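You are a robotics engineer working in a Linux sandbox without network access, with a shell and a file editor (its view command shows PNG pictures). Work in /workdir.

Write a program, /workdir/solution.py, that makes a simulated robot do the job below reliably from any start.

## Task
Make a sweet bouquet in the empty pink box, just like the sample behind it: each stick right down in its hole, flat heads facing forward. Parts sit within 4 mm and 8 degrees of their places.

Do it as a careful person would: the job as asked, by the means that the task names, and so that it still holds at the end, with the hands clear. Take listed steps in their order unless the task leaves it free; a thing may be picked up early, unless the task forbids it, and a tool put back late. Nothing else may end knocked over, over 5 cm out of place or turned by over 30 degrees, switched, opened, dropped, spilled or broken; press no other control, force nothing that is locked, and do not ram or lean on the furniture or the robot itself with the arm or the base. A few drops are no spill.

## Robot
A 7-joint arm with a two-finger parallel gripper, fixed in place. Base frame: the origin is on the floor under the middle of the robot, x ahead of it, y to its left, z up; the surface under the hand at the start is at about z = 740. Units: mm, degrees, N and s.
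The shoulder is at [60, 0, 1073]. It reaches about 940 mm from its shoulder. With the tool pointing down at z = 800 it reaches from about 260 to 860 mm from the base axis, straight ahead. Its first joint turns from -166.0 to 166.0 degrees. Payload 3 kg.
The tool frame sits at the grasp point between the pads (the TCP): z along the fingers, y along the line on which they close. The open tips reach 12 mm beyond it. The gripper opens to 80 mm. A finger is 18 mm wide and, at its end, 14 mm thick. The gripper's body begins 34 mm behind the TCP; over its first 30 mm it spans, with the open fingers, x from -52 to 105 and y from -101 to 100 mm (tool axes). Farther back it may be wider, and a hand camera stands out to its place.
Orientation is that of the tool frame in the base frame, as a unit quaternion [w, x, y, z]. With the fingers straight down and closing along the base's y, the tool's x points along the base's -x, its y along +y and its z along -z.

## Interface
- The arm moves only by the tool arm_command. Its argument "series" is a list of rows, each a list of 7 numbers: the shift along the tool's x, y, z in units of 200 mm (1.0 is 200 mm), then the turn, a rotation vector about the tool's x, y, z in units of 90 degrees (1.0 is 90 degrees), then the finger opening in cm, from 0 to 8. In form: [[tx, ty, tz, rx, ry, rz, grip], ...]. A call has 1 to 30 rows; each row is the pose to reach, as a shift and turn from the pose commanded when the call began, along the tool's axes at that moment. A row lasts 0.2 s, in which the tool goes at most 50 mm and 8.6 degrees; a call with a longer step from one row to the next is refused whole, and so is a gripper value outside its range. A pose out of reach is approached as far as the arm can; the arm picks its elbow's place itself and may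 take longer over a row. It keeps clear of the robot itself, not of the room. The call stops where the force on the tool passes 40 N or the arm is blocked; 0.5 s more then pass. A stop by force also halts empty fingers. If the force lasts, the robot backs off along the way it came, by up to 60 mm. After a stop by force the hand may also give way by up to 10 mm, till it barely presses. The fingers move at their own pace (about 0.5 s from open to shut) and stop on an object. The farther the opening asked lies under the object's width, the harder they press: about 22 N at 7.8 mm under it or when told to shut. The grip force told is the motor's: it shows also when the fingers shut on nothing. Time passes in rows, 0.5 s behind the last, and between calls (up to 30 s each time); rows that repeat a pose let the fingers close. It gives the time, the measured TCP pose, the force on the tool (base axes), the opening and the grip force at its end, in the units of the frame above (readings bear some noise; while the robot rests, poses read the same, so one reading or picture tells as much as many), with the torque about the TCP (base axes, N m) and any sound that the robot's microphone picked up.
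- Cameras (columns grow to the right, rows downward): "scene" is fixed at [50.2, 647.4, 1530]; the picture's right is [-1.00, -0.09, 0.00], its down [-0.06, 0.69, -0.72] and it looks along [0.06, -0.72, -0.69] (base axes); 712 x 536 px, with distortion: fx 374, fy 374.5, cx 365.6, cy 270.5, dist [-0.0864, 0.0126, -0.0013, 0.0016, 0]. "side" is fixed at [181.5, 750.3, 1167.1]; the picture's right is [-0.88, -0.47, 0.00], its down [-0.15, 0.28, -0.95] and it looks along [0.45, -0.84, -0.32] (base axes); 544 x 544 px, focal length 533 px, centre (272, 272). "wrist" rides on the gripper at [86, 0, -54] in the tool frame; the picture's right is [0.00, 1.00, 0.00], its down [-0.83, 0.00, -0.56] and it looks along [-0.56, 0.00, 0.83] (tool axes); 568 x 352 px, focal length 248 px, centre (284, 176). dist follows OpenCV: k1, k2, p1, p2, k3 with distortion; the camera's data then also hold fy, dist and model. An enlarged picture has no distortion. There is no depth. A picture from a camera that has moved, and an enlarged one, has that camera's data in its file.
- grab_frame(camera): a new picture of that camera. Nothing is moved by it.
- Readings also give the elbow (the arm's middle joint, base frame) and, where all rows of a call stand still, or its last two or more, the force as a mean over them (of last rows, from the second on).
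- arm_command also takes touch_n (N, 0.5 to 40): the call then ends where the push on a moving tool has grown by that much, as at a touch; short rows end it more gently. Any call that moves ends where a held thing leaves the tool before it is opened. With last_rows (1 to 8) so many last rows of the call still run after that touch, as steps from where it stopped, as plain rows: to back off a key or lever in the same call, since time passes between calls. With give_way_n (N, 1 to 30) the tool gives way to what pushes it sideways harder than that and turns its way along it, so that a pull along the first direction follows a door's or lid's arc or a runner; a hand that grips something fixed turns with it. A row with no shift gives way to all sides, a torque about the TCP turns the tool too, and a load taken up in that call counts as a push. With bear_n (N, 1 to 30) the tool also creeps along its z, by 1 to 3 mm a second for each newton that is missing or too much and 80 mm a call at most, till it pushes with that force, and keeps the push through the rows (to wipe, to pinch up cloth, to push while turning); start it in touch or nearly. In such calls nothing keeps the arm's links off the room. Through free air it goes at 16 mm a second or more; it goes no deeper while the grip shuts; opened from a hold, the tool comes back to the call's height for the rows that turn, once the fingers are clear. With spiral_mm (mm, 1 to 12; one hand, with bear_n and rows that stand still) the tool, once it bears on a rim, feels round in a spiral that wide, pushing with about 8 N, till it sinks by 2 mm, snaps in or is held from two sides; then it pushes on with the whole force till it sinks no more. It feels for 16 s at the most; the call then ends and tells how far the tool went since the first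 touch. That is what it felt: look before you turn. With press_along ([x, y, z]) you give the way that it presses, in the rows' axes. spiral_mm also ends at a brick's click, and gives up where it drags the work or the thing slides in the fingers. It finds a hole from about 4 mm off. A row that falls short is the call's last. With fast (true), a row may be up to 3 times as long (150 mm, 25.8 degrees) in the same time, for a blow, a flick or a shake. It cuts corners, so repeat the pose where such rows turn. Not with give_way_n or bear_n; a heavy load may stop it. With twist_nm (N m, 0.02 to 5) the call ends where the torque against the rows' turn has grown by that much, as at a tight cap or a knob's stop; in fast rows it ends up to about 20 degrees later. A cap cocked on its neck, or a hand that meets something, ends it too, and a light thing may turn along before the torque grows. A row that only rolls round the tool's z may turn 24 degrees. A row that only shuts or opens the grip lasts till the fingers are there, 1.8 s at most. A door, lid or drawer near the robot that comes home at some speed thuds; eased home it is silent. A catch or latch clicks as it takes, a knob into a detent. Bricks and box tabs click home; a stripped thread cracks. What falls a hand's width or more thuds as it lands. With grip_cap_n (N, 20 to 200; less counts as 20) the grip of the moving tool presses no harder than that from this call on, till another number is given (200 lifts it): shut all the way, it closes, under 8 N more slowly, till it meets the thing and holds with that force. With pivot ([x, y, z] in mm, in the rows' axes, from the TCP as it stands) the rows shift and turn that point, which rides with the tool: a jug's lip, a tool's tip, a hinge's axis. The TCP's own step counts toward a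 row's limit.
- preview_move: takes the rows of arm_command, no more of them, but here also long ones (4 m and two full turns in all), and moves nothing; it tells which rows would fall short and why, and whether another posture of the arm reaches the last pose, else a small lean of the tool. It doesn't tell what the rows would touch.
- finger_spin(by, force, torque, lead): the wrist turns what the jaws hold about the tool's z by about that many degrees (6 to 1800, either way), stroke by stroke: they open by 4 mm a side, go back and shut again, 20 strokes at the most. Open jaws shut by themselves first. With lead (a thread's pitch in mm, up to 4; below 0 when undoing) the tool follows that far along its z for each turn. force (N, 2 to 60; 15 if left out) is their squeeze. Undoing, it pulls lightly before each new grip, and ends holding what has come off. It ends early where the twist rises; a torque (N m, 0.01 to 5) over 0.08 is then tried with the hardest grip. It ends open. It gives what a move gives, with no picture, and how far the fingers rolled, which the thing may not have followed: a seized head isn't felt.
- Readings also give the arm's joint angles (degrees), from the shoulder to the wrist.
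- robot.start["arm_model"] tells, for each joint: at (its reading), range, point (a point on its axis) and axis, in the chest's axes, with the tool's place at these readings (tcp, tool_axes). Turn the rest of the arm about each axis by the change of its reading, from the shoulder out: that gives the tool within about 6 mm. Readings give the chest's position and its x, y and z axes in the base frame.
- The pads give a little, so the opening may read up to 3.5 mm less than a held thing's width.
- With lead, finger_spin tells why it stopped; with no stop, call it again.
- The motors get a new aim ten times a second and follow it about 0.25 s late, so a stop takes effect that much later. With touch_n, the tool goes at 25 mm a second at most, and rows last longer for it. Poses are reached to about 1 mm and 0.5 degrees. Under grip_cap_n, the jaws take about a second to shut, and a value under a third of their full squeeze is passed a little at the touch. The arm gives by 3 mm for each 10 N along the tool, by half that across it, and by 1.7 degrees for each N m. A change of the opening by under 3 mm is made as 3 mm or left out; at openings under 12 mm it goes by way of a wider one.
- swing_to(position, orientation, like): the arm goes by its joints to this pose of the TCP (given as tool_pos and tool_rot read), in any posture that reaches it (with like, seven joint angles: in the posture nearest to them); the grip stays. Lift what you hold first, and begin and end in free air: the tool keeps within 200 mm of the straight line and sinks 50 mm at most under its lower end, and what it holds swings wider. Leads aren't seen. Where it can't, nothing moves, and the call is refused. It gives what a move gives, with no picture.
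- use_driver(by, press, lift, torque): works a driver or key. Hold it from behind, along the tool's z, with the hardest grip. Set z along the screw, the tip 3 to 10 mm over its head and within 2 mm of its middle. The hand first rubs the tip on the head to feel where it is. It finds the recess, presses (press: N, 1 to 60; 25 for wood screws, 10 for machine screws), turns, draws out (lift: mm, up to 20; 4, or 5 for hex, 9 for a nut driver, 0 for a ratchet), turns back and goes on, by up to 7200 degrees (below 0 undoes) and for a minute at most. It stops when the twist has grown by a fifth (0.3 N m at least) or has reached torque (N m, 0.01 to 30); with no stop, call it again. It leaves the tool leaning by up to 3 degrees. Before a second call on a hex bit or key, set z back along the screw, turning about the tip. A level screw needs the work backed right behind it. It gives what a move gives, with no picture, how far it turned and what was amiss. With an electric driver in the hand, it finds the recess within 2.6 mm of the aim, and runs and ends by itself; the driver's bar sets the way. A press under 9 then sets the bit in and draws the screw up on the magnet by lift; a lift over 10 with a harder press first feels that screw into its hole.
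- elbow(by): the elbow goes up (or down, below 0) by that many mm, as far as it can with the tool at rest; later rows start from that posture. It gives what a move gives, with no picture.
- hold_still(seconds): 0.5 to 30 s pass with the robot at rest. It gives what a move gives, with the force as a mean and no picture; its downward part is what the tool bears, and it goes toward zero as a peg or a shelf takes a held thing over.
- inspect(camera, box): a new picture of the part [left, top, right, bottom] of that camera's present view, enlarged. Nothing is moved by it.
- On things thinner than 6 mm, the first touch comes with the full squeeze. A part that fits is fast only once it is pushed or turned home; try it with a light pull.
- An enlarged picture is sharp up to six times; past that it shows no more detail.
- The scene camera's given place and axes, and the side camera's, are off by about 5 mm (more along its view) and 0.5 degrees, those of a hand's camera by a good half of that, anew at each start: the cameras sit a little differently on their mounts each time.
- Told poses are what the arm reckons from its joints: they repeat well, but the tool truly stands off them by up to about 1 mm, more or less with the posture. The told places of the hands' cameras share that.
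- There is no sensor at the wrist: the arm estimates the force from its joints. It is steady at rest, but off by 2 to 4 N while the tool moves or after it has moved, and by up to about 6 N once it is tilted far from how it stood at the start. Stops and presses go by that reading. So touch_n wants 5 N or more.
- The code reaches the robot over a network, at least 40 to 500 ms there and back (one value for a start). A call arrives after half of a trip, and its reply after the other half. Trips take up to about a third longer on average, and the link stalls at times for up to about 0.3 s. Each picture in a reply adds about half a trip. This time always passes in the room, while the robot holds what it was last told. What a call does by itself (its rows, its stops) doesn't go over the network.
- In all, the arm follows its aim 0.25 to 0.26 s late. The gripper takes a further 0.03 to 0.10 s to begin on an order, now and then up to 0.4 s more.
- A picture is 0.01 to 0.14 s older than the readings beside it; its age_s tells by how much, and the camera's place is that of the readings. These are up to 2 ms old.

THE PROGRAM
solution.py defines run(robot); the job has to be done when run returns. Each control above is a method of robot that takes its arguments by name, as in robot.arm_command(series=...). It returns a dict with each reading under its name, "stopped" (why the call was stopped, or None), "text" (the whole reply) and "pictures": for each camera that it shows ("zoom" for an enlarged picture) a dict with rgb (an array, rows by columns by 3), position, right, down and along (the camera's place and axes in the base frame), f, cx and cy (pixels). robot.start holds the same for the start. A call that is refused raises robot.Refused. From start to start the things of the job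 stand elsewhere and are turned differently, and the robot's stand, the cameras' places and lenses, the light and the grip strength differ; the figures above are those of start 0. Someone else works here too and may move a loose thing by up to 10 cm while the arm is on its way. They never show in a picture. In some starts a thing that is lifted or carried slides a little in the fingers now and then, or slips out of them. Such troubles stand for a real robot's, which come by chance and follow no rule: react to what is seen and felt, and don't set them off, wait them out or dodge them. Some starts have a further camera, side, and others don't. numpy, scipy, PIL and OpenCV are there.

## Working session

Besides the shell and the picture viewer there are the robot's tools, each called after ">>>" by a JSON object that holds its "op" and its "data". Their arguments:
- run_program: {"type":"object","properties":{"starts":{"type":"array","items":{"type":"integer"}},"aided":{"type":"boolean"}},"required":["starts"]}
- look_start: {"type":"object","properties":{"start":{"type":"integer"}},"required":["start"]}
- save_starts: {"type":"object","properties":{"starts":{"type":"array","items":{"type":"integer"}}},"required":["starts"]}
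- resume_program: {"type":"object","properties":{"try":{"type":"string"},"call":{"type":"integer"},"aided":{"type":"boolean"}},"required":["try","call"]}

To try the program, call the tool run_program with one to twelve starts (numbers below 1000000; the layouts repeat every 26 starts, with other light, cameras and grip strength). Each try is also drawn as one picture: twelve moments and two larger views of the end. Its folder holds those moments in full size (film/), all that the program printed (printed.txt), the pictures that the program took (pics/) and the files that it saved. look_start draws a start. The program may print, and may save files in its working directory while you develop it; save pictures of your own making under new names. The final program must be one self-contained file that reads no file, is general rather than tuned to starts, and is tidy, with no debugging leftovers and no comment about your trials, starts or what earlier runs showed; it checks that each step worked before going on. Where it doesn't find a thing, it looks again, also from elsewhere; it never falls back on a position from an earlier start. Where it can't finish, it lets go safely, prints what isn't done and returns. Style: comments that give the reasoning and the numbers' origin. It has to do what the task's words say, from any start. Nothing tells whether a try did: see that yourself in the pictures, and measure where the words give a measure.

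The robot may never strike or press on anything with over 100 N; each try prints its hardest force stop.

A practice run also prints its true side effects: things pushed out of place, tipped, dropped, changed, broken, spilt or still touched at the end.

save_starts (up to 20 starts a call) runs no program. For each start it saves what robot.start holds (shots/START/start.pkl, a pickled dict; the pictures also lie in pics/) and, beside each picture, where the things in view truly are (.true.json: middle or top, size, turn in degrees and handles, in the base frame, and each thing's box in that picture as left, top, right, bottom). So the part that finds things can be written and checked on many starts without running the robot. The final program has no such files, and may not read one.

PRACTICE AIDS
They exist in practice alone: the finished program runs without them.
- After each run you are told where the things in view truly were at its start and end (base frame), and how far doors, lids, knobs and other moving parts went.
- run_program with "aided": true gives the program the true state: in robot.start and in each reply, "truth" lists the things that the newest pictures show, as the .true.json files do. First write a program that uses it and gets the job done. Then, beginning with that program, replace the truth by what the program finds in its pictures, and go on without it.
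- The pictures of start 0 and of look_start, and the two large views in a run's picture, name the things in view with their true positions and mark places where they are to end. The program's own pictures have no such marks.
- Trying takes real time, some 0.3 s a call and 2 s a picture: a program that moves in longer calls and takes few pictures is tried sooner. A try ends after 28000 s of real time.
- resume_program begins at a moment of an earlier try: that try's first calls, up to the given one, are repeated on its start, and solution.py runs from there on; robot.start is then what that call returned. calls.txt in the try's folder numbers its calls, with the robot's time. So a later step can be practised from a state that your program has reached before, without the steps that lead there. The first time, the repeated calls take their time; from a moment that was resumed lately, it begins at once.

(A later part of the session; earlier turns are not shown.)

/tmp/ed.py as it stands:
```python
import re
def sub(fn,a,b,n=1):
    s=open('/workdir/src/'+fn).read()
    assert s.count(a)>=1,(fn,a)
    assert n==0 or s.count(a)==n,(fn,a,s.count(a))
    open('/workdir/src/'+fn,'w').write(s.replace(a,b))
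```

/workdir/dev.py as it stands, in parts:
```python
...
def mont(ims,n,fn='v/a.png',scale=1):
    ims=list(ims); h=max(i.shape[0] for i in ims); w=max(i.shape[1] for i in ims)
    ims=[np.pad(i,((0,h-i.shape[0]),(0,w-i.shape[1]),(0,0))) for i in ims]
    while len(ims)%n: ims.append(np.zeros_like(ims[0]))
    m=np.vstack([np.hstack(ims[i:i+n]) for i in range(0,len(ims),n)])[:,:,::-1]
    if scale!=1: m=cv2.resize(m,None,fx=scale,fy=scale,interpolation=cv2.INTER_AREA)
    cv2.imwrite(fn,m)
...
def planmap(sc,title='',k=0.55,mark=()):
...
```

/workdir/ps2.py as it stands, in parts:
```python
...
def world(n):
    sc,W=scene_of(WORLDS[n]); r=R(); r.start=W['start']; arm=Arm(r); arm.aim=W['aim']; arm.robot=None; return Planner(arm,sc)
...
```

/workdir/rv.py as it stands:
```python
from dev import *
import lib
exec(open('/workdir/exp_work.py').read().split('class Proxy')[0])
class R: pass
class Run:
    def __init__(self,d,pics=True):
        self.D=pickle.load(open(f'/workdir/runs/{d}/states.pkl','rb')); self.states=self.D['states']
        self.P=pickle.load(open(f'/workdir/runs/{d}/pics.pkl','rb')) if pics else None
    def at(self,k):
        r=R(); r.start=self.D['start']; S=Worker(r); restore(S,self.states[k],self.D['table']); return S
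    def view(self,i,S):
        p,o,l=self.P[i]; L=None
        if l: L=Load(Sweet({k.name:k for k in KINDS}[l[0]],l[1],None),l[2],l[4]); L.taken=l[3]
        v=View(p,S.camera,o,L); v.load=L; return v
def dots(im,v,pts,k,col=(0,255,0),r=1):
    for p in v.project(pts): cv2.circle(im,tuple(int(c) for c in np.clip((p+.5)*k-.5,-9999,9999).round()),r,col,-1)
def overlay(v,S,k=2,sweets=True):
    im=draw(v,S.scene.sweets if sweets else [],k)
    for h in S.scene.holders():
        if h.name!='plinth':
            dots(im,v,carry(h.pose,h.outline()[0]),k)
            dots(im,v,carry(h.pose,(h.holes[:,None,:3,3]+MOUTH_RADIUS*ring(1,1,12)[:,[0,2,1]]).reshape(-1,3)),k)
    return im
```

>>> {"op": "run_program", "data": {"starts": [154,139], "aided": true}}

```text
start 154: the program ran to its end; ended at 1539 s after 677 calls; force stops 0; side effects: none; picture: runs/035_start154/film.png
truly, at the start (base frame, mm): bouquet box middle [482.0, 453.0, 762.0], turned -166.0 degrees; ball lollipop middle [193.0, 638.0, 785.0], turned -48.0 degrees; ball lollipop middle [293.0, 529.0, 785.0], turned -48.0 degrees; swirl lollipop middle [238.0, 678.0, 806.0], turned -47.0 degrees; bow pick middle [253.0, 775.0, 748.0], turned 55.0 degrees; swirl lollipop middle [339.0, 571.0, 806.0], turned -48.0 degrees; toffee pick middle [297.0, 806.0, 745.0], turned 88.0 degrees; star pick middle [334.0, 665.0, 828.0], turned -47.0 degrees; toffee pick middle [382.0, 611.0, 831.0], turned -48.0 degrees; ball lollipop middle [550.0, 265.0, 785.0], turned -41.0 degrees; ball lollipop middle [612.0, 147.0, 753.0], turned -81.0 degrees; ball lollipop middle [732.0, 126.0, 753.0], turned -91.0 degrees; swirl lollipop middle [590.0, 311.0, 806.0], turned -41.0 degrees; swirl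 lollipop middle [749.0, 456.0, 746.0], turned -137.0 degrees; star pick middle [632.0, 357.0, 828.0], turned -41.0 degrees; toffee pick middle [752.0, 197.0, 763.0], turned -68.0 degrees
truly, at the end (base frame, mm): bouquet box middle [482.0, 453.0, 762.0], turned -166.0 degrees; ball lollipop middle [518.0, 478.0, 793.0], turned -76.0 degrees; ball lollipop middle [555.0, 488.0, 792.0], turned -161.0 degrees; swirl lollipop middle [510.0, 443.0, 815.0], turned -167.0 degrees; bow pick middle [470.0, 499.0, 783.0], turned 14.0 degrees; swirl lollipop middle [552.0, 454.0, 813.0], turned 14.0 degrees; toffee pick middle [490.0, 407.0, 840.0], turned -166.0 degrees; star pick middle [403.0, 386.0, 833.0], turned -166.0 degrees; toffee pick middle [541.0, 419.0, 839.0], turned -166.0 degrees; ball lollipop middle [477.0, 470.0, 794.0], turned -71.0 degrees; ball lollipop middle [402.0, 451.0, 792.0], turned -123.0 degrees; ball lollipop middle [439.0, 460.0, 793.0], turned -124.0 degrees; swirl lollipop middle [420.0, 422.0, 813.0], turned 13.0 degrees; swirl lollipop middle [462.0, 432.0, 815.0], turned -166.0 degrees; star pick middle [583.0, 429.0, 833.0], turned -166.0 degrees; toffee pick middle [446.0, 397.0, 839.0], turned 14.0 degrees
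t 1489 MB 549 pics 171 steps 34 surprises 1 unfilled [] TRUE worst [3.2 3.  1. ] [] The bouquet is made: 15 sweets stand as in the sample.

start 139: the program ran to its end; ended at 1485 s after 613 calls; force stops 0; side effects: none; picture: runs/035_start139/film.png
truly, at the start (base frame, mm): bouquet box middle [591.0, 391.0, 762.0], turned 83.0 degrees; ball lollipop middle [306.0, 636.0, 785.0], turned -50.0 degrees; ball lollipop middle [403.0, 523.0, 785.0], turned -50.0 degrees; swirl lollipop middle [354.0, 675.0, 806.0], turned -50.0 degrees; bow pick middle [402.0, 619.0, 774.0], turned -50.0 degrees; swirl lollipop middle [515.0, 611.0, 782.0], turned -107.0 degrees; toffee pick middle [402.0, 714.0, 831.0], turned -50.0 degrees; star pick middle [449.0, 657.0, 828.0], turned -50.0 degrees; toffee pick middle [587.0, 569.0, 747.0], turned 84.0 degrees; ball lollipop middle [656.0, 216.0, 785.0], turned -42.0 degrees; ball lollipop middle [710.0, 166.0, 785.0], turned -42.0 degrees; ball lollipop middle [765.0, 117.0, 785.0], turned -42.0 degrees; swirl lollipop middle [834.0, 296.0, 746.0], turned 63.0 degrees; swirl lollipop middle [807.0, 162.0, 806.0], turned -42.0 degrees; star pick middle [740.0, 306.0, 828.0], turned -42.0 degrees; toffee pick middle [850.0, 342.0, 747.0], turned 80.0 degrees
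truly, at the end (base frame, mm): bouquet box middle [591.0, 391.0, 762.0], turned 83.0 degrees; ball lollipop middle [611.0, 429.0, 793.0], turned 111.0 degrees; ball lollipop middle [617.0, 467.0, 792.0], turned -53.0 degrees; swirl lollipop middle [579.0, 417.0, 815.0], turned 83.0 degrees; bow pick middle [638.0, 386.0, 783.0], turned -97.0 degrees; swirl lollipop middle [584.0, 460.0, 813.0], turned -97.0 degrees; toffee pick middle [539.0, 348.0, 839.0], turned -97.0 degrees; star pick middle [534.0, 305.0, 833.0], turned 83.0 degrees; toffee pick middle [550.0, 445.0, 839.0], turned 83.0 degrees; ball lollipop middle [607.0, 390.0, 794.0], turned 77.0 degrees; ball lollipop middle [597.0, 311.0, 792.0], turned 94.0 degrees; ball lollipop middle [602.0, 349.0, 793.0], turned 173.0 degrees; swirl lollipop middle [568.0, 325.0, 813.0], turned 83.0 degrees; swirl lollipop middle [573.0, 369.0, 815.0], turned -97.0 degrees; star pick middle [556.0, 488.0, 833.0], turned 83.0 degrees; toffee pick middle [545.0, 400.0, 840.0], turned -97.0 degrees
t 1417 MB 480 pics 161 steps 31 surprises 2 unfilled [] TRUE worst [3.5 3.  0. ] [] The bouquet is made: 15 sweets stand as in the sample.
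```

```bash
cd /workdir; grep -A8 -h "DRAG" runs/035_start154/log.txt runs/035_start139/log.txt | grep -v "sight\|holder" | cut -c1-200 | head -50; grep -B6 -A2 SURPRISE runs/035_start*/log.txt | cut -c1-220
```

```text
#1 call 105 pic 41 plan 3s pink swirl DRAG [-28.  10.] lean 20 cost 32.0
      stop 3.3 [ 1.2 -0.6  0.9]
   press [ 0.3  0.  -0.9]
   dragged [-26.7  10.2  -1. ] None [ 3.8 -1.2  4.7]
   lies [-2.1 -0.7  0. ] 0.5 86.2
      TRUE moved swirl lollipop [720.0, 465.0, 746.0] yaw -137.0 tilt 90 30
#2 call 118 pic 44 plan 2s pink swirl loose->stand 6 edge tilt 66 lean 40,66 cost 18.9
--
#16 call 375 pic 99 plan 3s orange toffee DRAG [-141.   51.] lean 30 cost 52.0
      settle 37.7 27.5
      stop 3.3 [ 0.7 -1.2  1.2]
   press [ 0.6  0.4 -0.9]
   dragged [-139.3   51.9   -1.2] None [ 4.5 -1.7  6. ]
      settle 42.8 29.3
   lies [-2.  -1.1 -0. ] 0.6 92.5
      TRUE moved bow pick [242.0, 790.0, 748.0] yaw 82.0 tilt 90 19
--
#17 call 391 pic 102 plan 6s orange toffee DRAG [-115.  -96.] lean 30 cost 29.7
   press [-0.4  0.6 -0.7]
   dragged [-114.3  -95.4   -0.7] None [3.9 0.5 6. ]
      settle 37.0 36.8
   lies [-1.  -0.7 -0. ] 0.5 91.2
      TRUE moved toffee pick [41.0, 762.0, 747.0] yaw 88.0 tilt 90 150
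#18 call 403 pic 105 plan 1s blue swirl stand3->box 9 face tilt 60 lean 60,72 cost 8.3
--
#0 call 73 pic 31 plan 8s orange toffee DRAG [ 69. -58.] lean 10 cost 32.8
      stop 4.1 [ 1.2 -1.2  1.7]
   press [ 1.7  0.1 -0.1]
   dragged [ 69.3 -57.3   0.1] None [-2.1  1.9  4.4]
      settle 38.5 38.1
   lies [-3.9  2.8  0. ] 0.1 83.8
      TRUE moved toffee pick [653.0, 513.0, 747.0] yaw 84.0 tilt 90 87
#1 call 88 pic 34 plan 10s gold star stand6->stand 5 face tilt 0 lean 2,0 cost 9.0
--
#2 call 107 pic 38 plan 15s orange toffee DRAG [-15.  26.] lean 10 cost 28.4
      stop 4.7 [ 0.4 -1.3  1.4]
   press [0.1 0.8 0.1]
   dragged [-13.5  25.9   0.1] None [ 0.7 -3.1  4.4]
   lies [ 0.3 -2.8  0. ] 0.1 85.0
      TRUE moved toffee pick [836.0, 365.0, 747.0] yaw 80.0 tilt 90 27
#3 call 120 pic 41 plan 9s blue swirl DRAG [-69.  58.] lean 20 cost 33.4
      stop 3.7 [-0.2 -2.1  3.1]
   press [ 0.   0.3 -0.4]
   dragged [-67.9  58.2  -0.6] None [ 1.7 -1.4  5.1]
      settle 46.2 46.0
   lies [-1.1 -0.3  0. ] 0.2 86.2
      TRUE moved swirl lollipop [764.0, 353.0, 746.0] yaw 63.0 tilt 90 90
      TRUE moved toffee pick [831.0, 358.0, 747.0] yaw 62.0 tilt 90 9
--
#10 call 244 pic 70 plan 8s orange toffee DRAG [-3. 20.] lean 10 cost 28.1
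runs/035_start139/log.txt-   check 2 99.2 [-2.7  1.   0.2] 0
runs/035_start139/log.txt-   check 5 100.0 [ 1.8  0.5 -0.3] 0
runs/035_start139/log.txt-   check 4 99.2 [ 2.4  0.8 -0.2] 0
runs/035_start139/log.txt-      TRUE moved ball lollipop [611.0, 429.0, 793.0] yaw 111.0 tilt 10 38
runs/035_start139/log.txt-#10 call 244 pic 70 plan 8s orange toffee DRAG [-3. 20.] lean 10 cost 28.1
runs/035_start139/log.txt-   sight 18.1 [-2.9 -3.4 -0. ] [-0.  -9.5  0. ]
runs/035_start139/log.txt:SURPRISE a orange toffee is not as it should be
runs/035_start139/log.txt-      settle 30.3 11.8
runs/035_start139/log.txt-SURVEY [782.  374.9 747.8] pics 71 74 14 s lacking [] ['blue swirl [476. 624. 783.] q0.82', 'orange toffee [782. 384. 748.] q0.85', 'blue swirl [728. 371. 747.] q0.86', 'orange toffee [335. 342.
--
runs/035_start139/log.txt-   shut True 2.8 4.5 [ 1.4 -2.   0.7] [ 0.3  0.1 -0.3]
runs/035_start139/log.txt-      stop 8.0 [ 1.2 -2.2  0.7]
runs/035_start139/log.txt-   down 6.2 True [-0.3 -1.2 -0.9]
runs/035_start139/log.txt-   lies [-0.8  0.3  0.8] 0.4 83.8
runs/035_start139/log.txt-      TRUE moved swirl lollipop [59.0, 580.0, 746.0] yaw 90.0 tilt 90 458
runs/035_start139/log.txt-#19 call 410 pic 107 plan 3s blue swirl loose->stand 1 edge tilt 50 lean 40,50 cost 21.9
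runs/035_start139/log.txt:SURPRISE a blue swirl is no longer where it was
runs/035_start139/log.txt-SURVEY [ 99.1 580.4 746.8] pics 108 113 31 s lacking [] ['orange toffee [338. 341. 748.] q0.88', 'blue swirl [ 38. 612. 747.] q0.62']
runs/035_start139/log.txt-   check 3 100.0 [0.9 0.2 0.3] 0
--
runs/035_start154/log.txt-   check 14 None [ 2.1 -0.9 -0.3] 1.2
runs/035_start154/log.txt-   check 11 69.3 [-3.6 -0.1 -0.4] 0.5
runs/035_start154/log.txt-   check 12 60.8 [ 2.6 -2.  -0.5] -1.5
runs/035_start154/log.txt-   check 13 68.3 [ 3.7 -1.1 -0.1] 1.5
runs/035_start154/log.txt-#28 call 591 pic 148 plan 3s pink bow loose->table None edge tilt 70 lean 10,20 cost 25.4
runs/035_start154/log.txt-   sight 8.2 [-1.8  1.8  0.1] [ 0.1 -0.8 -0.1]
runs/035_start154/log.txt:SURPRISE a pink bow is not as it should be
runs/035_start154/log.txt-      settle 31.7 19.4
runs/035_start154/log.txt-SURVEY [239.5 783.6 753.4] pics 149 154 38 s lacking [] ['pink bow [225. 792. 749.] q0.44']
```

```bash
cd /workdir && cat st.py; cat src/g_room.py
```

```text
from ps2 import *
ims=[]
for a in sys.argv[1:]:
    src,k=(a.split(':')+['-1'])[:2]; P=simstate2(src,int(k)); ims.append(planmap(P.scene,a,0.62)[:400])
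mont(ims,2)


# ---------------------------------------------------------------- keeping clear

FAR = 25.0          # more room than this counts for nothing
NEED = 2.0          # room at the work: about 1 mm each for the arm and for what it has seen
FINGER_POINTS, PALM_POINTS = box_points(FINGER, 99), box_points(PALM, 45)
LINK_RADII = np.repeat([56, 80], [4, 6])


def link_balls(model, q):
    """The middles of the balls that stand for the last link, the wrist and the forearm."""
    tools, points, axes = model.forward(q)
    elbow, wrist = points[:, 3], points[:, 5]
    return np.stack([backed(tools, by)[:, :3, 3] for by in (140, 175, 210, 245)]
                    + [wrist + side * 45 * axes[:, 5] for side in (-1, 1)]
                    + [wrist + share * (elbow - wrist) for share in (0.25, 0.5, 0.75, 1)], 1)


class Obstacles:
    """What the arm has to keep clear of. Rooms are in mm, for stacks of poses. Fingertips
    may come 2 mm nearer to a level top than to anything else, since its height is known
    best; the rest of the hand stays 3 mm farther off, the arm's links by their thickness."""

    def __init__(self, model, table, holders, sweets):
        self.model, self.table, self.holders = model, table, holders
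        rims = [carry(holder.pose, holder.outline(4)[0]) for holder in holders]
        self.balls = np.vstack([[0, 0, 0, 0]] + [sweet.body() for sweet in sweets]
                               + [np.c_[rim, np.zeros(len(rim))] for rim in rims])
        self.tree = cKDTree(self.balls[:, :3])

    def to_solids(self, points):
        """Distance from the table, the walls, the pillars and the blocks."""
        room = np.minimum(points[..., 2] - self.table.z, self.table.distance(points))
        for holder in self.holders:
            near = np.abs(points - holder.pose[:3, 3]).max(-1) < 240
            near &= points[..., 2] < holder.pose[2, 3] + 4 * FAR
            room[near] = np.minimum(room[near], holder.distance(points[near]))
        return room

    def to_balls(self, points, limit=FAR):
        distance, index = self.tree.query(points, distance_upper_bound=limit + STICK_RADIUS)
        return np.minimum(distance - self.balls[index % len(self.balls), 3], limit)

    def to_all(self, points, limit=FAR):
        return np.minimum(self.to_solids(points), self.to_balls(points, limit))

    def hand_room(self, tools, openings):
        openings = np.broadcast_to(openings, len(tools))
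        finger = FINGER_POINTS + openings[:, None, None] / 2 * EY
        fingers = carry(tools, np.concatenate([finger, finger * (1, -1, 1)], 1))
        room = np.minimum(self.to_solids(fingers).min(1) + 2, self.to_solids(carry(tools, PALM_POINTS)).min(1) - 3)
        return np.minimum(room, hand_to_balls(tools, openings, self.balls))

    def links_room(self, q):
        return (self.to_all(link_balls(self.model, q), LINK_RADII.max() + FAR) - LINK_RADII).min(1)

    def arm_room(self, tools):
        """The room with the elbow up, and those postures; -1 within 2 degrees of a joint's limit."""
        q, slack = self.model.posture(tools)
        return np.where(slack > 2, self.links_room(q), -1), q

    def sweet_room(self, kind, places):
        return (self.to_all(carry(places, kind.body[:, :3])) - kind.body[:, 3]).min(1)

    def in_the_open(self, points):
        """Whether nothing stands higher than a lying sweet within 120 mm of these points."""
        around = lattice(span(-120, 120, 30), span(-120, 120, 30), [self.table.z + 50])
        return self.to_all((points * (1, 1, 0))[..., None, :] + around, 40).min(-1) > 25

    def in_sight(self, target, eyes):
        """Whether the lines from a target to the eyes are free, but for the first 35 mm."""
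        lines = target + unit(eyes - target)[:, None] * np.arange(35, 260, 8)[:, None]
        return self.to_all(lines).min(1) > 6


def hand_to_balls(tools, openings, balls):
    """The room between the hand and small balls. All its boxes lie within x = 27 +- 79, y = +-105 and z = -145 to 12."""
    if len(tools) > 64:         # in small batches, which take little memory and few of the balls
        return np.concatenate([hand_to_balls(tools[i:i + 64], openings[i:i + 64], balls) for i in range(0, len(tools), 64)])
    room = np.full(len(tools), FAR)
    low, high = tools[:, :3, 3].min(0) - 200, tools[:, :3, 3].max(0) + 200
    balls = balls[((balls[:, :3] > low) & (balls[:, :3] < high)).all(1)]
    local = carry(inverse(tools), balls[:, :3])
    x, y, z = np.moveaxis(local, -1, 0)
    which, ball = np.nonzero((np.abs(x - 27) < 79 + FAR) & (np.abs(y) < 105 + FAR) & (z > -145 - FAR) & (z < 12 + FAR))
    local = local[which, ball]
    from_pad = np.c_[local[:, 0], np.abs(local[:, 1]) - openings[which] / 2, local[:, 2]]
    distances = [box_distance(np.abs(points - box.mean(0)) - (box[1] - box[0]) / 2) - margin
                 for points, boxes, margin in ((from_pad, FINGER, 0), (local, PALM, 3)) for box in boxes]
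    np.minimum.at(room, which, functools.reduce(np.minimum, distances) - balls[ball, 3])
    return room


class Load:
    """A sweet in the hand: its pose in the tool frame, now and as it was taken."""

    def __init__(self, sweet, grip, width):
        self.sweet, self.grip, self.taken, self.width = sweet, grip, grip, width
        self.unsure = False     # it has not gone into a hole, so it may not lie as it seems to


def stations_above(tool, load=None):
    """A pose and poses higher up, also nearer to the base and more upright, as reach and
    walls may ask for. A leaning stick may have to go along its own line, past its neighbours."""
    inward = -unit(tool[:3, 3] * (1, 1, 0))
    lean, _ = lean_and_yaw(tool[:3, :3])
    found = [tool]
    for height, (way, share) in itertools.product((930, 1000, 1080, 1150), ((0, 0), (70, 0.3), (180, 0.7))):
        if height > tool[2, 3] - way / 3:
            place = (*(tool[:3, 3] + way * inward)[:2], max(height, tool[2, 3]))
            found.append(pose(turn(-share * lean) @ tool[:3, :3], place))
    line = (tool @ load.grip)[:3, 2] if load else -tool[:3, 2]
    if 4 < angle_between(line, EZ) < 50:
        found += [shifted(tool, by * line) for by in (90, 140)]
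    return np.array(found)


def find_way(arm, obstacles, start, goal, opening, load=None, wary=True):
    """The shortest clear way from pose to pose, over a station above each end. Gives the
    poses to go to, one after the other, or None. A wary way is for a slow arm: it may stay
    narrow for as long as the hand does not turn."""
    def rooms(tools):
        room = np.minimum(obstacles.arm_room(tools)[0], obstacles.hand_room(tools, opening))
        return np.minimum(room, obstacles.sweet_room(load.sweet.kind, tools @ load.grip)) if load else room

    ends = np.array([start, goal])
    first, last = arm.model.posture(ends)[0]
    first = arm.joints() if np.array_equal(start, arm.aim) else first
    at_ends = np.minimum(rooms(ends) - 1, NEED)

    def asked(tools):
        """The room asked for grows to 12 mm away from the ends, where the arm goes faster."""
        moved = np.linalg.norm(carry(tools, 100 * np.eye(3))[:, None] - carry(ends, 100 * np.eye(3)), axis=-1).max(-1)
        unturned = np.abs(tools[:, None, :3, :3] - ends[:, :3, :3]).max((2, 3)) < 0.01
        return np.minimum((at_ends + np.where(unturned & wary, 0.015, 0.12) * moved).min(1), 12)

    checked = {}

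    def leg_clear(a, b):
        key = a.tobytes() + b.tobytes()
        if key not in checked:
            tools = arm.path(a, b, step=10, degrees=3.5)
            checked[key] = (rooms(tools) >= asked(tools)).all()
        return checked[key]

    def arm_follows(legs):
        """With the elbow as it will wander. Up to 70 degrees of that can be taken back."""
        tools = np.concatenate([arm.path(a, b, step=20, degrees=6) for a, b in legs])
        q = arm.model.track(first, tools)
        return (q is not None and np.abs(q[-1] - last).max() < max(70, np.abs(q[0] - arm.model.posture(tools[:1])[0]).max())
                and (obstacles.links_room(q) >= np.minimum(asked(tools), obstacles.links_room(q[:1])) - 10).all())

    def length(legs):
        return sum(np.linalg.norm((b - a)[:3, 3]) + 30 for a, b in legs)

    outs, ins = ([tools[0], *tools[1:][(rooms(tools) >= asked(tools))[1:]]]
                 for tools in (stations_above(end, load) for end in ends))
    ways = sorted(([(a, b) for a, b in ((start, out), (out, into), (into, goal)) if np.any(a != b)]
                   for out in outs for into in ins), key=length)
    free = (legs for legs in ways if all(leg_clear(*leg) for leg in legs[:1] + legs[:0:-1]))
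    return next(([b for _, b in legs] for legs in itertools.islice(free, 12) if not legs or arm_follows(legs)), None)


def backdrops(obstacles, tool, load):
    """Poses near the given one and turned like it, from which the camera sees the held stick
    against bare wood; the nearest first."""
    table, kind = obstacles.table, load.sweet.kind
    shifts = lattice(span(-200, 200, 40), span(-200, 200, 40), (0, 60, 120))
    shifts = shifts[np.argsort(np.linalg.norm(shifts, axis=1))]
    points = carry(tool @ load.grip, np.outer((0.6, 0.8, 1, 1.15), kind.tip))
    lines = points + span(0, 600, 10)[:, None, None] * unit(points - (tool @ MOUNT)[:3, 3]) + shifts[:, None, None]
    room = np.min([obstacles.to_balls(lines) - 8, table.distance(lines), table.inside(lines)]
                  + [holder.distance(lines) - 8 for holder in obstacles.holders if holder.shade == "white"], 0)
    ended = lines[..., 2] < table.z
    tools = shifted(tool, shifts[((room > 0) | ended).all((1, 2)) & ended[:, -1].all(1)])
    if not len(tools):
        return tools
    room = np.min([obstacles.hand_room(tools, load.width), obstacles.arm_room(tools)[0],
                   obstacles.sweet_room(kind, tools @ load.grip)], 0)
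    return tools[room > 12]


def view_poses(arm, obstacles, target, distance, wanted):
    """Tool poses from which the camera looks at a target, as nearly as can be from the
    wanted direction; the best first. The target lies 6 degrees off the picture's middle,
    away from the fingers."""
    aside = unit(np.cross(wanted, (0.3, 0.9, 0.1)))
    offs = [(0, 0)] + list(itertools.product((14, 28, 42), range(0, 360, 45)))
    ways = np.array([turn(about * wanted) @ turn(off * aside) @ wanted for off, about in offs])
    ways = ways[ways[:, 2] > 0.55]
    rolls = pose(turn(np.arange(0, 360, 20)[:, None] * EZ) @ turn(-6 * EX))
    tools = (frame_of(-ways, (0.3, 0.9, 0), target + distance * ways)[:, None] @ rolls @ inverse(MOUNT)).reshape(-1, 4, 4)
    cost = np.repeat(angle_between(ways, wanted) + 25 * ~obstacles.in_sight(target, target + distance * ways), len(rolls))
    lean = angle_between(tools[:, :3, 2], -EZ)
    room, q = obstacles.arm_room(tools)
    cost += 0.5 * np.maximum(lean - 30, 0) + 0.06 * np.abs(q - arm.joints()).max(1)
    if arm.load:
        room = np.minimum(room, obstacles.sweet_room(arm.load.sweet.kind, tools @ arm.load.grip))
    good = (lean < 55) & (np.minimum(room, obstacles.hand_room(tools, arm.span())) > 15)
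    return tools[good][np.argsort(cost[good])]
```

```bash
cd /workdir && grep "^#\|SURPRISE\|TRUE moved" runs/035_start139/log.txt | cut -c1-150 | sed -n 1,75p
```

```text
#0 call 73 pic 31 plan 8s orange toffee DRAG [ 69. -58.] lean 10 cost 32.8
      TRUE moved toffee pick [653.0, 513.0, 747.0] yaw 84.0 tilt 90 87
#1 call 88 pic 34 plan 10s gold star stand6->stand 5 face tilt 0 lean 2,0 cost 9.0
      TRUE moved star pick [452.0, 563.0, 828.0] yaw -51.0 tilt 2 94
#2 call 107 pic 38 plan 15s orange toffee DRAG [-15.  26.] lean 10 cost 28.4
      TRUE moved toffee pick [836.0, 365.0, 747.0] yaw 80.0 tilt 90 27
#3 call 120 pic 41 plan 9s blue swirl DRAG [-69.  58.] lean 20 cost 33.4
      TRUE moved swirl lollipop [764.0, 353.0, 746.0] yaw 63.0 tilt 90 90
      TRUE moved toffee pick [831.0, 358.0, 747.0] yaw 62.0 tilt 90 9
#4 call 133 pic 44 plan 7s orange toffee loose->table None edge tilt 110 lean 20,20 cost 41.9
      TRUE moved toffee pick [388.0, 313.0, 747.0] yaw -120.0 tilt 90 332
#5 call 152 pic 47 plan 5s green ball stand0->box 3 ball tilt 0 lean 1,2 cost 0.0
      TRUE moved ball lollipop [607.0, 390.0, 794.0] yaw 77.0 tilt 2 181
#6 call 170 pic 51 plan 5s red ball stand1->box 1 ball tilt 0 lean 1,14 cost 0.0
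      TRUE moved ball lollipop [597.0, 311.0, 792.0] yaw 93.0 tilt 16 80
#7 call 186 pic 55 plan 5s yellow ball stand2->box 2 ball tilt 15 lean 16,8 cost 0.5
      TRUE moved ball lollipop [602.0, 349.0, 793.0] yaw 173.0 tilt 10 38
#8 call 202 pic 59 plan 5s red ball stand2->box 5 ball tilt 15 lean 15,7 cost 0.5
      TRUE moved ball lollipop [617.0, 467.0, 792.0] yaw -53.0 tilt 16 78
#9 call 220 pic 63 plan 5s yellow ball stand0->box 4 ball tilt 15 lean 16,21 cost 0.5
      TRUE moved ball lollipop [611.0, 429.0, 793.0] yaw 111.0 tilt 10 38
#10 call 244 pic 70 plan 8s orange toffee DRAG [-3. 20.] lean 10 cost 28.1
SURPRISE a orange toffee is not as it should be
#11 call 262 pic 77 plan 8s orange toffee DRAG [-3. 20.] lean 10 cost 28.2
      TRUE moved toffee pick [828.0, 377.0, 747.0] yaw 62.0 tilt 90 19
#12 call 274 pic 80 plan 17s orange toffee loose->stand 0 edge tilt 70 lean 20,70 cost 29.9
      TRUE moved toffee pick [656.0, 219.0, 831.0] yaw -12.0 tilt 2 248
#13 call 293 pic 84 plan 8s pink swirl stand5->box 7 face tilt 0 lean 1,4 cost 0.0
      TRUE moved swirl lollipop [573.0, 369.0, 815.0] yaw -97.0 tilt 7 204
#14 call 311 pic 88 plan 10s pink swirl stand3->stand 1 edge tilt 15 lean 16,15 cost 8.0
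      TRUE moved swirl lollipop [709.0, 166.0, 806.0] yaw -11.0 tilt 2 204
#15 call 330 pic 92 plan 7s pink swirl stand1->box 8 face tilt 0 lean 2,4 cost 0.0
      TRUE moved swirl lollipop [579.0, 417.0, 815.0] yaw 83.0 tilt 7 48
      TRUE moved toffee pick [653.0, 216.0, 831.0] yaw -12.0 tilt 2 4
#16 call 348 pic 96 plan 15s blue swirl loose->stand 1 edge tilt 90 lean 0,90 cost 27.4
      TRUE moved swirl lollipop [712.0, 166.0, 806.0] yaw -13.0 tilt 2 203
#17 call 370 pic 100 plan 5s blue swirl stand1->box 6 face tilt 0 lean 1,12 cost 0.0
      TRUE moved swirl lollipop [568.0, 325.0, 813.0] yaw 83.0 tilt 14 44
#18 call 389 pic 104 plan 10s blue swirl loose->table None stick tilt 90 lean 0,0 cost 42.6
      TRUE moved swirl lollipop [59.0, 580.0, 746.0] yaw 90.0 tilt 90 458
#19 call 410 pic 107 plan 3s blue swirl loose->stand 1 edge tilt 50 lean 40,50 cost 21.9
SURPRISE a blue swirl is no longer where it was
      TRUE moved swirl lollipop [-1.0, 614.0, 746.0] yaw 88.0 tilt 90 69
#20 call 431 pic 116 plan 3s blue swirl loose->stand 1 edge tilt 50 lean 40,50 cost 21.9
      TRUE moved swirl lollipop [710.0, 166.0, 806.0] yaw 168.0 tilt 2 213
#21 call 450 pic 120 plan 1s blue swirl stand1->box 9 face tilt 0 lean 1,12 cost 0.0
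      TRUE moved swirl lollipop [584.0, 460.0, 813.0] yaw -97.0 tilt 14 43
#22 call 475 pic 127 plan 2s orange toffee stand6->box 11 face tilt 0 lean 1,9 cost 0.0
      TRUE moved toffee pick [539.0, 348.0, 839.0] yaw -97.0 tilt 11 175
#23 call 493 pic 131 plan 1s gold star stand7->box 10 face tilt 0 lean 2,17 cost 0.0
      TRUE moved star pick [533.0, 305.0, 833.0] yaw 83.0 tilt 18 270
#24 call 511 pic 135 plan 1s gold star stand5->box 14 face tilt 0 lean 2,17 cost 0.0
      TRUE moved star pick [556.0, 488.0, 833.0] yaw 83.0 tilt 18 128
#25 call 527 pic 139 plan 1s pink bow stand4->box 0 edge tilt 15 lean 15,15 cost 3.8
      TRUE moved bow pick [638.0, 386.0, 783.0] yaw -97.0 tilt 3 332
#26 call 551 pic 146 plan 1s orange toffee stand0->box 12 face tilt 0 lean 1,2 cost 0.0
      TRUE moved toffee pick [545.0, 400.0, 840.0] yaw -97.0 tilt 3 52
#27 call 569 pic 150 plan 2s orange toffee loose->box 13 stick tilt 90 lean 0,90 cost 24.9
      TRUE moved toffee pick [548.0, 445.0, 839.0] yaw 83.0 tilt 11 45
#28 call 595 pic 157 plan 0s orange toffee box13->box 13 face tilt 0 lean 11,9 cost 0.0
#29 call 612 pic 161 plan 0s
```

```bash
cd /workdir && python3 st.py r30 r34 r3 r4 2>&1 | tail -3
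```

```text
(no output)
```

View /workdir/v/a.png

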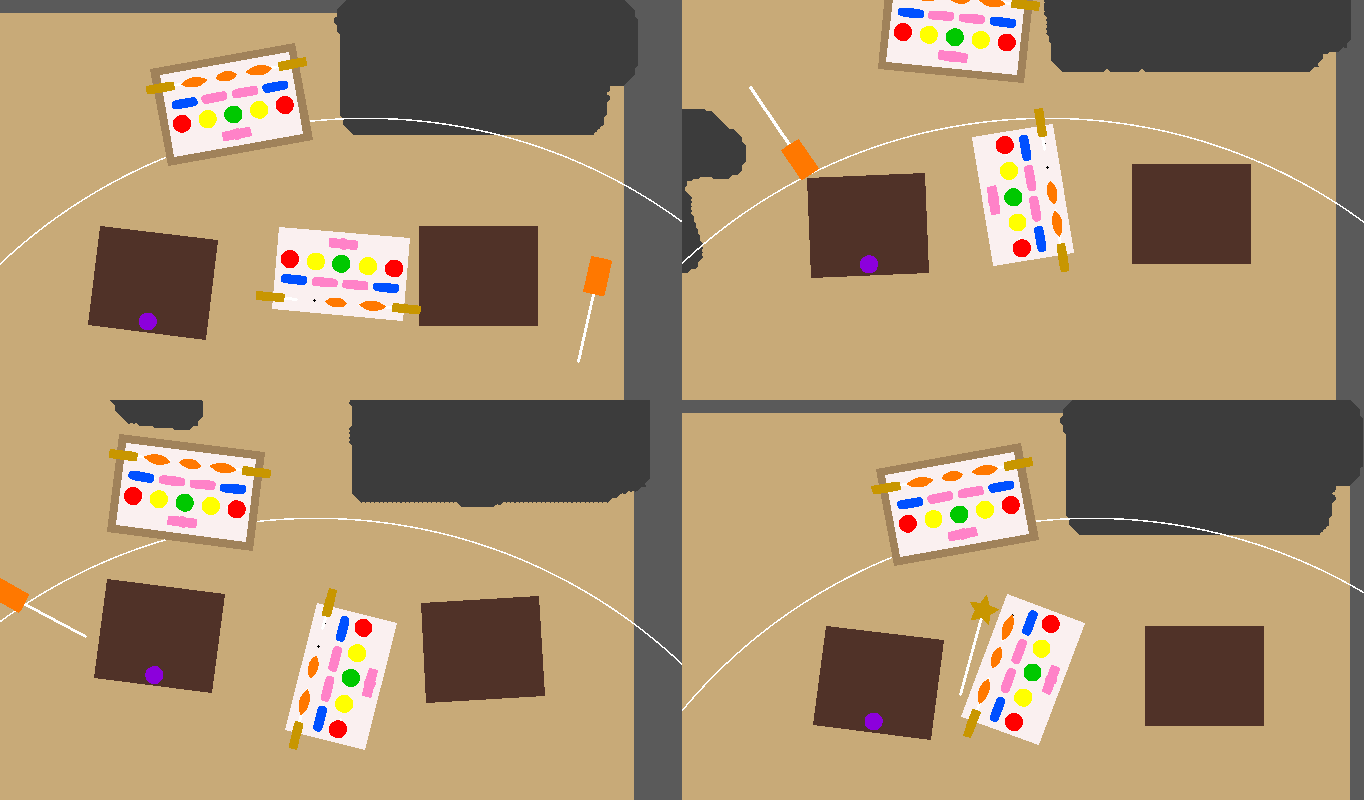

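```bash
cd /workdir && grep -n "def planmap" -A22 dev.py | head -40; grep -n "def mont" -A10 dev.py rv.py | head -20; cat > t.py <<'E'
from ps2 import *
ims=[]
for n in range(26):
    P=world(n); ims.append(planmap(P.scene,str(n),0.27)[20:200])
mont(ims,5)
E
python3 t.py
```

```text
70:def planmap(sc,title='',k=0.55,mark=()):
71-    c=sc.box.pose[:3,3]; A=sc.table.axes; ax=max([s*A[:,i] for i in (0,1) for s in (1,-1)],key=lambda v:v@c); ay=np.cross(EZ,ax)
72-    H,Wd=int(820*k),int(1100*k); y0=c@ay
73-    def px(p): p=np.asarray(p,float); return np.stack([Wd/2-(p@ay-y0)*k,(1050-p@ax)*k],-1)
74-    u,v=np.meshgrid(np.arange(Wd),np.arange(H)); P=((Wd/2-u)/k+y0)[...,None]*ay+(1050-v/k)[...,None]*ax+sc.table.z*EZ
75-    im=np.full((H,Wd,3),(200,170,120),np.uint8); im[sc.table.inside(P)<0]=(90,90,90); im[sc.table.pillar_distance(P)<0]=(60,60,60)
76-    r=np.linalg.norm(P[...,:2],axis=-1); im[np.abs(r-860)<1.2]=(255,255,255)
77-    for h in sc.holders()[::-1]: cv2.fillConvexPoly(im,cv2.convexHull(px(h.corners()).astype(np.int32)),{'white':(250,240,240),'dark':(80,50,40),'wood':(160,130,90)}[h.shade])
78-    for q in px(carry(sc.box.pose,sc.box.holes[:,:3,3])): cv2.circle(im,tuple(q.astype(int)),1,(0,0,0),-1)
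79-    for s in sorted(sc.sweets+sc.pattern,key=lambda s:s.pose[2,3]):
80-        cv2.line(im,tuple(px(s.pose[:3,3]).astype(int)),tuple(px(carry(s.pose,s.kind.tip)).astype(int)),(255,255,255),2)
81-        for part in s.kind.parts: cv2.fillConvexPoly(im,cv2.convexHull(px(carry(s.pose,part)).astype(np.int32)),PAL[s.colour])
82-        if s in mark: cv2.circle(im,tuple(px(s.pose[:3,3]).astype(int)),22,(0,0,0),1)
83-    cv2.putText(im,title,(5,H-8),0,.7,(0,0,0),2); return im
84-WORLDS=[f'010_start{s}' for s in (0,1,2,3,6,7)]+[f'011_start{s}' for s in (11,12,13,14,18,24)]
85-WORLDS+=[f'013_start{s}' for s in (4,5,8,9,10,15,16)]+[f'014_start{s}' for s in (17,19,20,21,22,23,25)]
86-WORLDS.sort(key=lambda d:int(d.split('start')[1]))
87-import copyreg
88-def _kind(n): return next(k for k in KINDS if k.name==n)
89-copyreg.pickle(Kind,lambda k:(_kind,(k.name,)))
90-def simstate(n,k): return pickle.load(open(f'/workdir/v/ps/{n}_{k}.pkl','rb'))
dev.py:8:def mont(ims,n,fn='v/a.png',scale=1):
dev.py-9-    ims=list(ims); h=max(i.shape[0] for i in ims); w=max(i.shape[1] for i in ims)
dev.py-10-    ims=[np.pad(i,((0,h-i.shape[0]),(0,w-i.shape[1]),(0,0))) for i in ims]
dev.py-11-    while len(ims)%n: ims.append(np.zeros_like(ims[0]))
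dev.py-12-    m=np.vstack([np.hstack(ims[i:i+n]) for i in range(0,len(ims),n)])[:,:,::-1]
dev.py-13-    if scale!=1: m=cv2.resize(m,None,fx=scale,fy=scale,interpolation=cv2.INTER_AREA)
dev.py-14-    cv2.imwrite(fn,m)
dev.py-15-PAL=dict(wood=(90,70,40),dark=(40,20,20),white=(220,220,220),gold=(200,150,0),yellow=(255,255,0),red=(255,0,0),pink=(255,130,200),purple=(140,0,220),blue=(0,80,255),green=(0,200,0),orange=(255,120,0))
dev.py-16-def labels(v):
dev.py-17-    im=np.zeros_like(v.rgb)
dev.py-18-    for k,c in PAL.items(): im[v.mask(k)>0]=c
```

View /workdir/v/a.png

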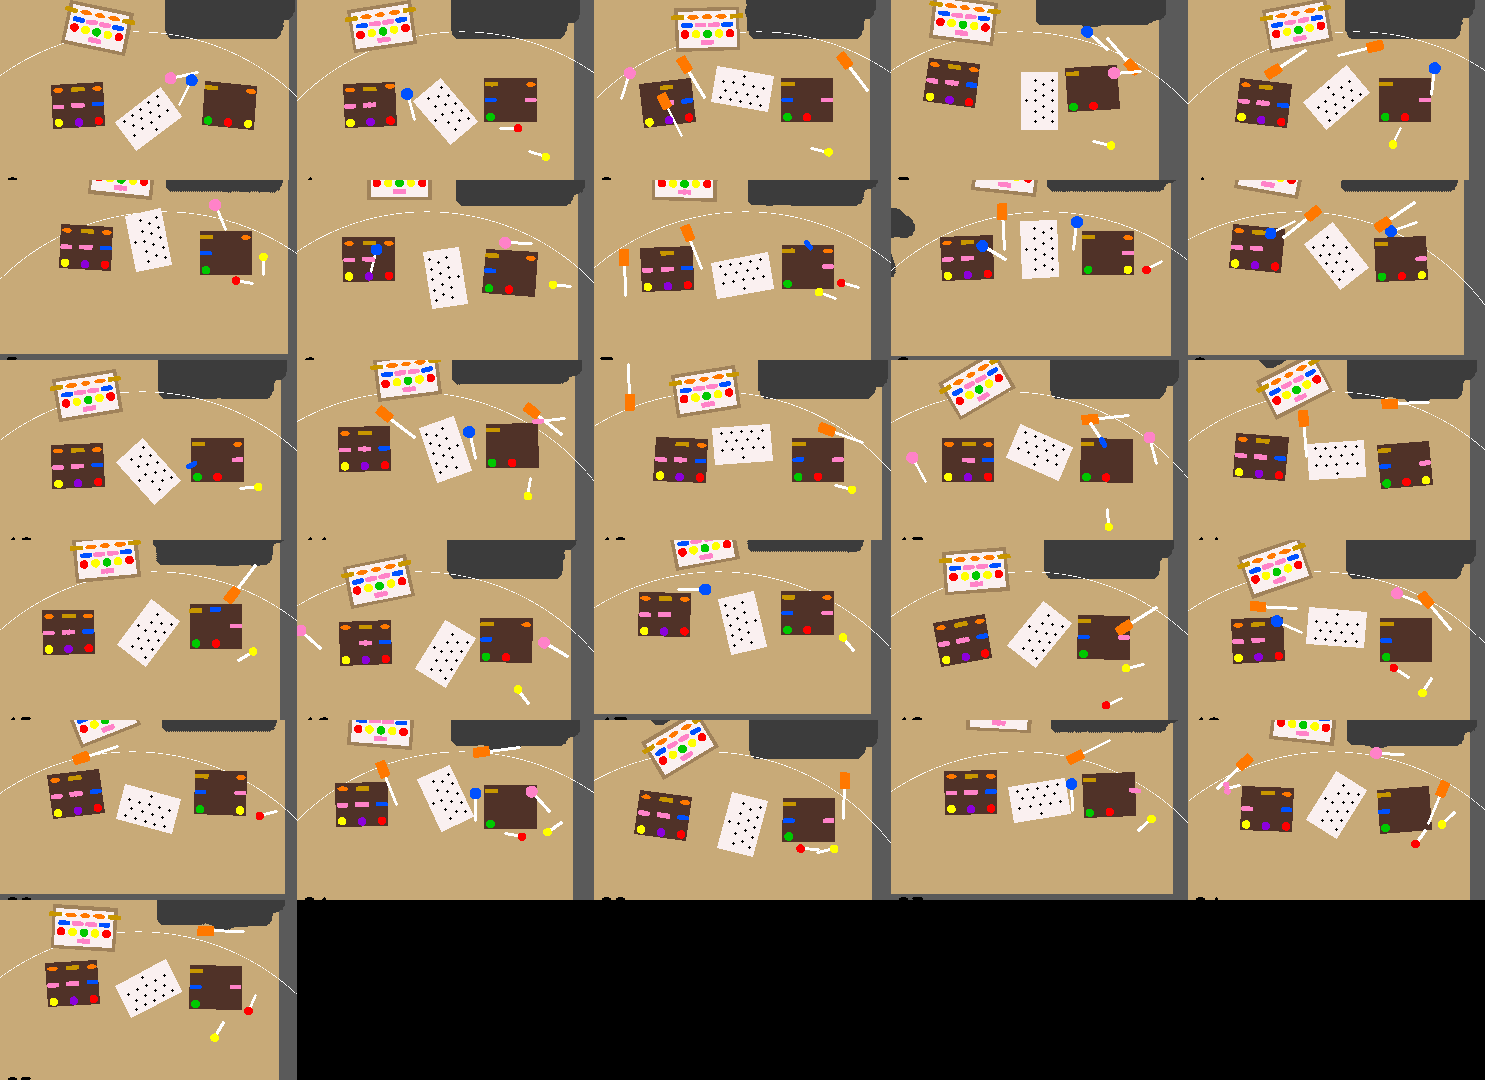

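```bash
cd /workdir && cat ed.py && grep -n "detours" src/*.py exp_work.py ps2.py rv.py | cut -c1-170
```

```text
def path(fn): return '/workdir/src/'+fn+('' if fn.endswith('.py') else '.py')
def sub(fn,a,b,n=1):
    s=open(path(fn)).read()
    assert s.count(a)>=1,(fn,a)
    assert n==0 or s.count(a)==n,(fn,a,s.count(a))
    open(path(fn),'w').write(s.replace(a,b))
def cut(fn,start,end,new):
    s=open(path(fn)).read(); assert s.count(start)==1,(fn,start,s.count(start)); i=s.index(start); j=s.index(end,i+1) if end else len(s)
    open(path(fn),'w').write(s[:i]+new+s[j:])
src/i_plan.py:344:        self.detours = Counter()    # by sort: how often one was moved, but not into the box
src/i_plan.py:391:        return priced(spots, costs + DETOUR * (1 + self.detours[str(sweet)] / 2))
src/i_plan.py:417:        return priced(spots, costs_at(spots, grips, obstacles) + DETOUR * (2 + self.detours[str(sweet)]))
src/i_plan.py:424:        extra = DETOUR * (self.detours[str(sweet)] + (0 if on_end(sweet) else 5))
src/i_plan.py:468:            in_vain = case[0].holder and not aside and self.detours[str(case[0])] > 8
src/i_plan.py:471:        awkward = [case for _, case in cases if self.arm.load or not case[0].holder and self.detours[str(case[0])] <= 8
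src/i_plan.py:483:        if sweet.holder or sweet.kind is BALL or self.detours[str(sweet)] > 8 or way_out(sweet, obstacles) is None:
src/i_plan.py:520:            movable = [other for other in scene.sweets if other is not sweet and self.detours[str(other)] <= 8
src/j_work.py:195:        self.planner.detours[str(sweet)] += spot.holder is not self.scene.box
src/j_work.py:222:        self.planner.detours[str(sweet)] += 1
exp_work.py:17:        load=L and (sw(L.sweet),L.grip,L.taken,L.width,L.unsure),failed=list(S.planner.failed),detours=dict(S.planner.detours),rightings=dict(S.planner.rig
exp_work.py:34:        S.planner.failed,S.planner.detours,S.planner.rightings=W['failed'],Counter(W['detours']),Counter(W['rightings'])
ps2.py:38:        s.pose=m.place; P.detours[str(s)]+=1; arm.aim=shifted(m.tool,m.by+HOVER*EZ); return
ps2.py:41:        P.emptied[s.hole]+=s.holder is sc.box; P.detours[str(s)]+=m.spot.holder is not sc.box
```

```bash
cd /workdir && cut -c1-100 v/ps/r3.txt | head -50
```

```text
== r3 40 moves 231 s drags 1 table 3 emptied 2 unsquared [0] STUCK
    0 red ball stand2->box 1 ball tilt 15 lean 18,7 cost 0.5 6s
    1 yellow ball stand0->box 2 ball tilt 15 lean 16,8 cost 0.5 5s
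    2 yellow ball stand2->box 4 ball tilt 0 lean 0,7 cost 0.0 5s
    3 red ball loose->table None ball tilt 90 lean 0,0 cost 18.2 10s
    4 red ball loose->box 5 ball tilt 45 lean 45,33 cost 7.0 3s
    5 green ball loose->table None ball tilt 90 lean 0,0 cost 21.3 7s
    6 green ball loose->stand 0 ball tilt 45 lean 45,45 cost 13.7 7s
    7 green ball stand0->box 3 ball tilt 0 lean 0,2 cost 0.0 2s
    8 orange toffee stand8->stand 0 face tilt 0 lean 0,0 cost 6.0 12s
    9 pink swirl stand3->box 7 edge tilt 15 lean 14,16 cost 2.2 9s
   10 pink swirl box7->box 7 face tilt 0 lean 4,4 cost 0.0 0s
   11 orange toffee stand0->stand 2 face tilt 0 lean 0,0 cost 9.0 8s
   12 pink swirl box7->stand 0 face tilt 0 lean 4,0 cost 6.0 7s
   13 gold star stand6->stand 3 face tilt 0 lean 1,0 cost 6.0 11s
   14 blue swirl DRAG [-138.  116.] lean 20 cost 30.0 7s
   15 pink swirl stand0->box 7 edge tilt 30 lean 30,30 cost 2.5 8s
   16 pink swirl box7->box 7 face tilt 0 lean 4,4 cost 0.0 0s
   17 gold star stand3->stand 4 face tilt 0 lean 0,0 cost 9.0 6s
   18 pink swirl box7->stand 0 face tilt 0 lean 4,0 cost 9.0 5s
   19 pink swirl stand0->box 7 face tilt 0 lean 0,4 cost 0.0 8s
   20 orange toffee stand8->stand 0 face tilt 0 lean 1,0 cost 12.0 8s
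   21 orange toffee stand0->stand 0 face tilt 0 lean 0,0 cost 15.0 8s
   22 blue swirl stand5->stand 0 face tilt 60 lean 60,60 cost 13.0 8s
   23 orange toffee stand2->stand 3 face tilt 0 lean 0,0 cost 18.0 8s
   24 blue swirl stand0->box 6 face tilt 30 lean 30,18 cost 1.0 4s
   25 orange toffee stand3->stand 2 face tilt 0 lean 0,0 cost 21.0 5s
   26 orange toffee stand2->stand 0 face tilt 0 lean 0,0 cost 24.0 6s
   27 orange toffee stand0->stand 2 face tilt 0 lean 0,0 cost 27.0 5s
   28 orange toffee stand2->stand 6 face tilt 0 lean 0,0 cost 30.0 6s
   29 blue swirl loose->box 9 edge tilt 51 lean 40,50 cost 6.9 5s
   30 blue swirl box9->box 9 face tilt 0 lean 12,12 cost 0.0 0s
   31 pink swirl loose->stand 1 edge tilt 84 lean 10,84 cost 23.8 4s
   32 pink swirl stand1->box 8 face tilt 0 lean 0,4 cost 0.0 3s
   33 orange toffee stand0->box 11 face tilt 0 lean 0,9 cost 0.0 3s
   34 gold star stand7->box 10 face tilt 0 lean 1,17 cost 0.0 3s
   35 gold star stand4->box 14 face tilt 0 lean 0,17 cost 0.0 3s
   36 orange toffee stand6->box 12 face tilt 0 lean 0,2 cost 0.0 3s
   37 pink bow loose->table None edge tilt 90 lean 0,0 cost 26.7 6s
   38 pink bow loose->stand 0 edge tilt 70 lean 20,70 cost 28.6 13s
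   39 pink bow stand0->box 0 edge tilt 15 lean 15,15 cost 5.7 3s
   STUCK [13] [('orange toffee', None, [170.0, 870.0, 748.0], 5)]
```

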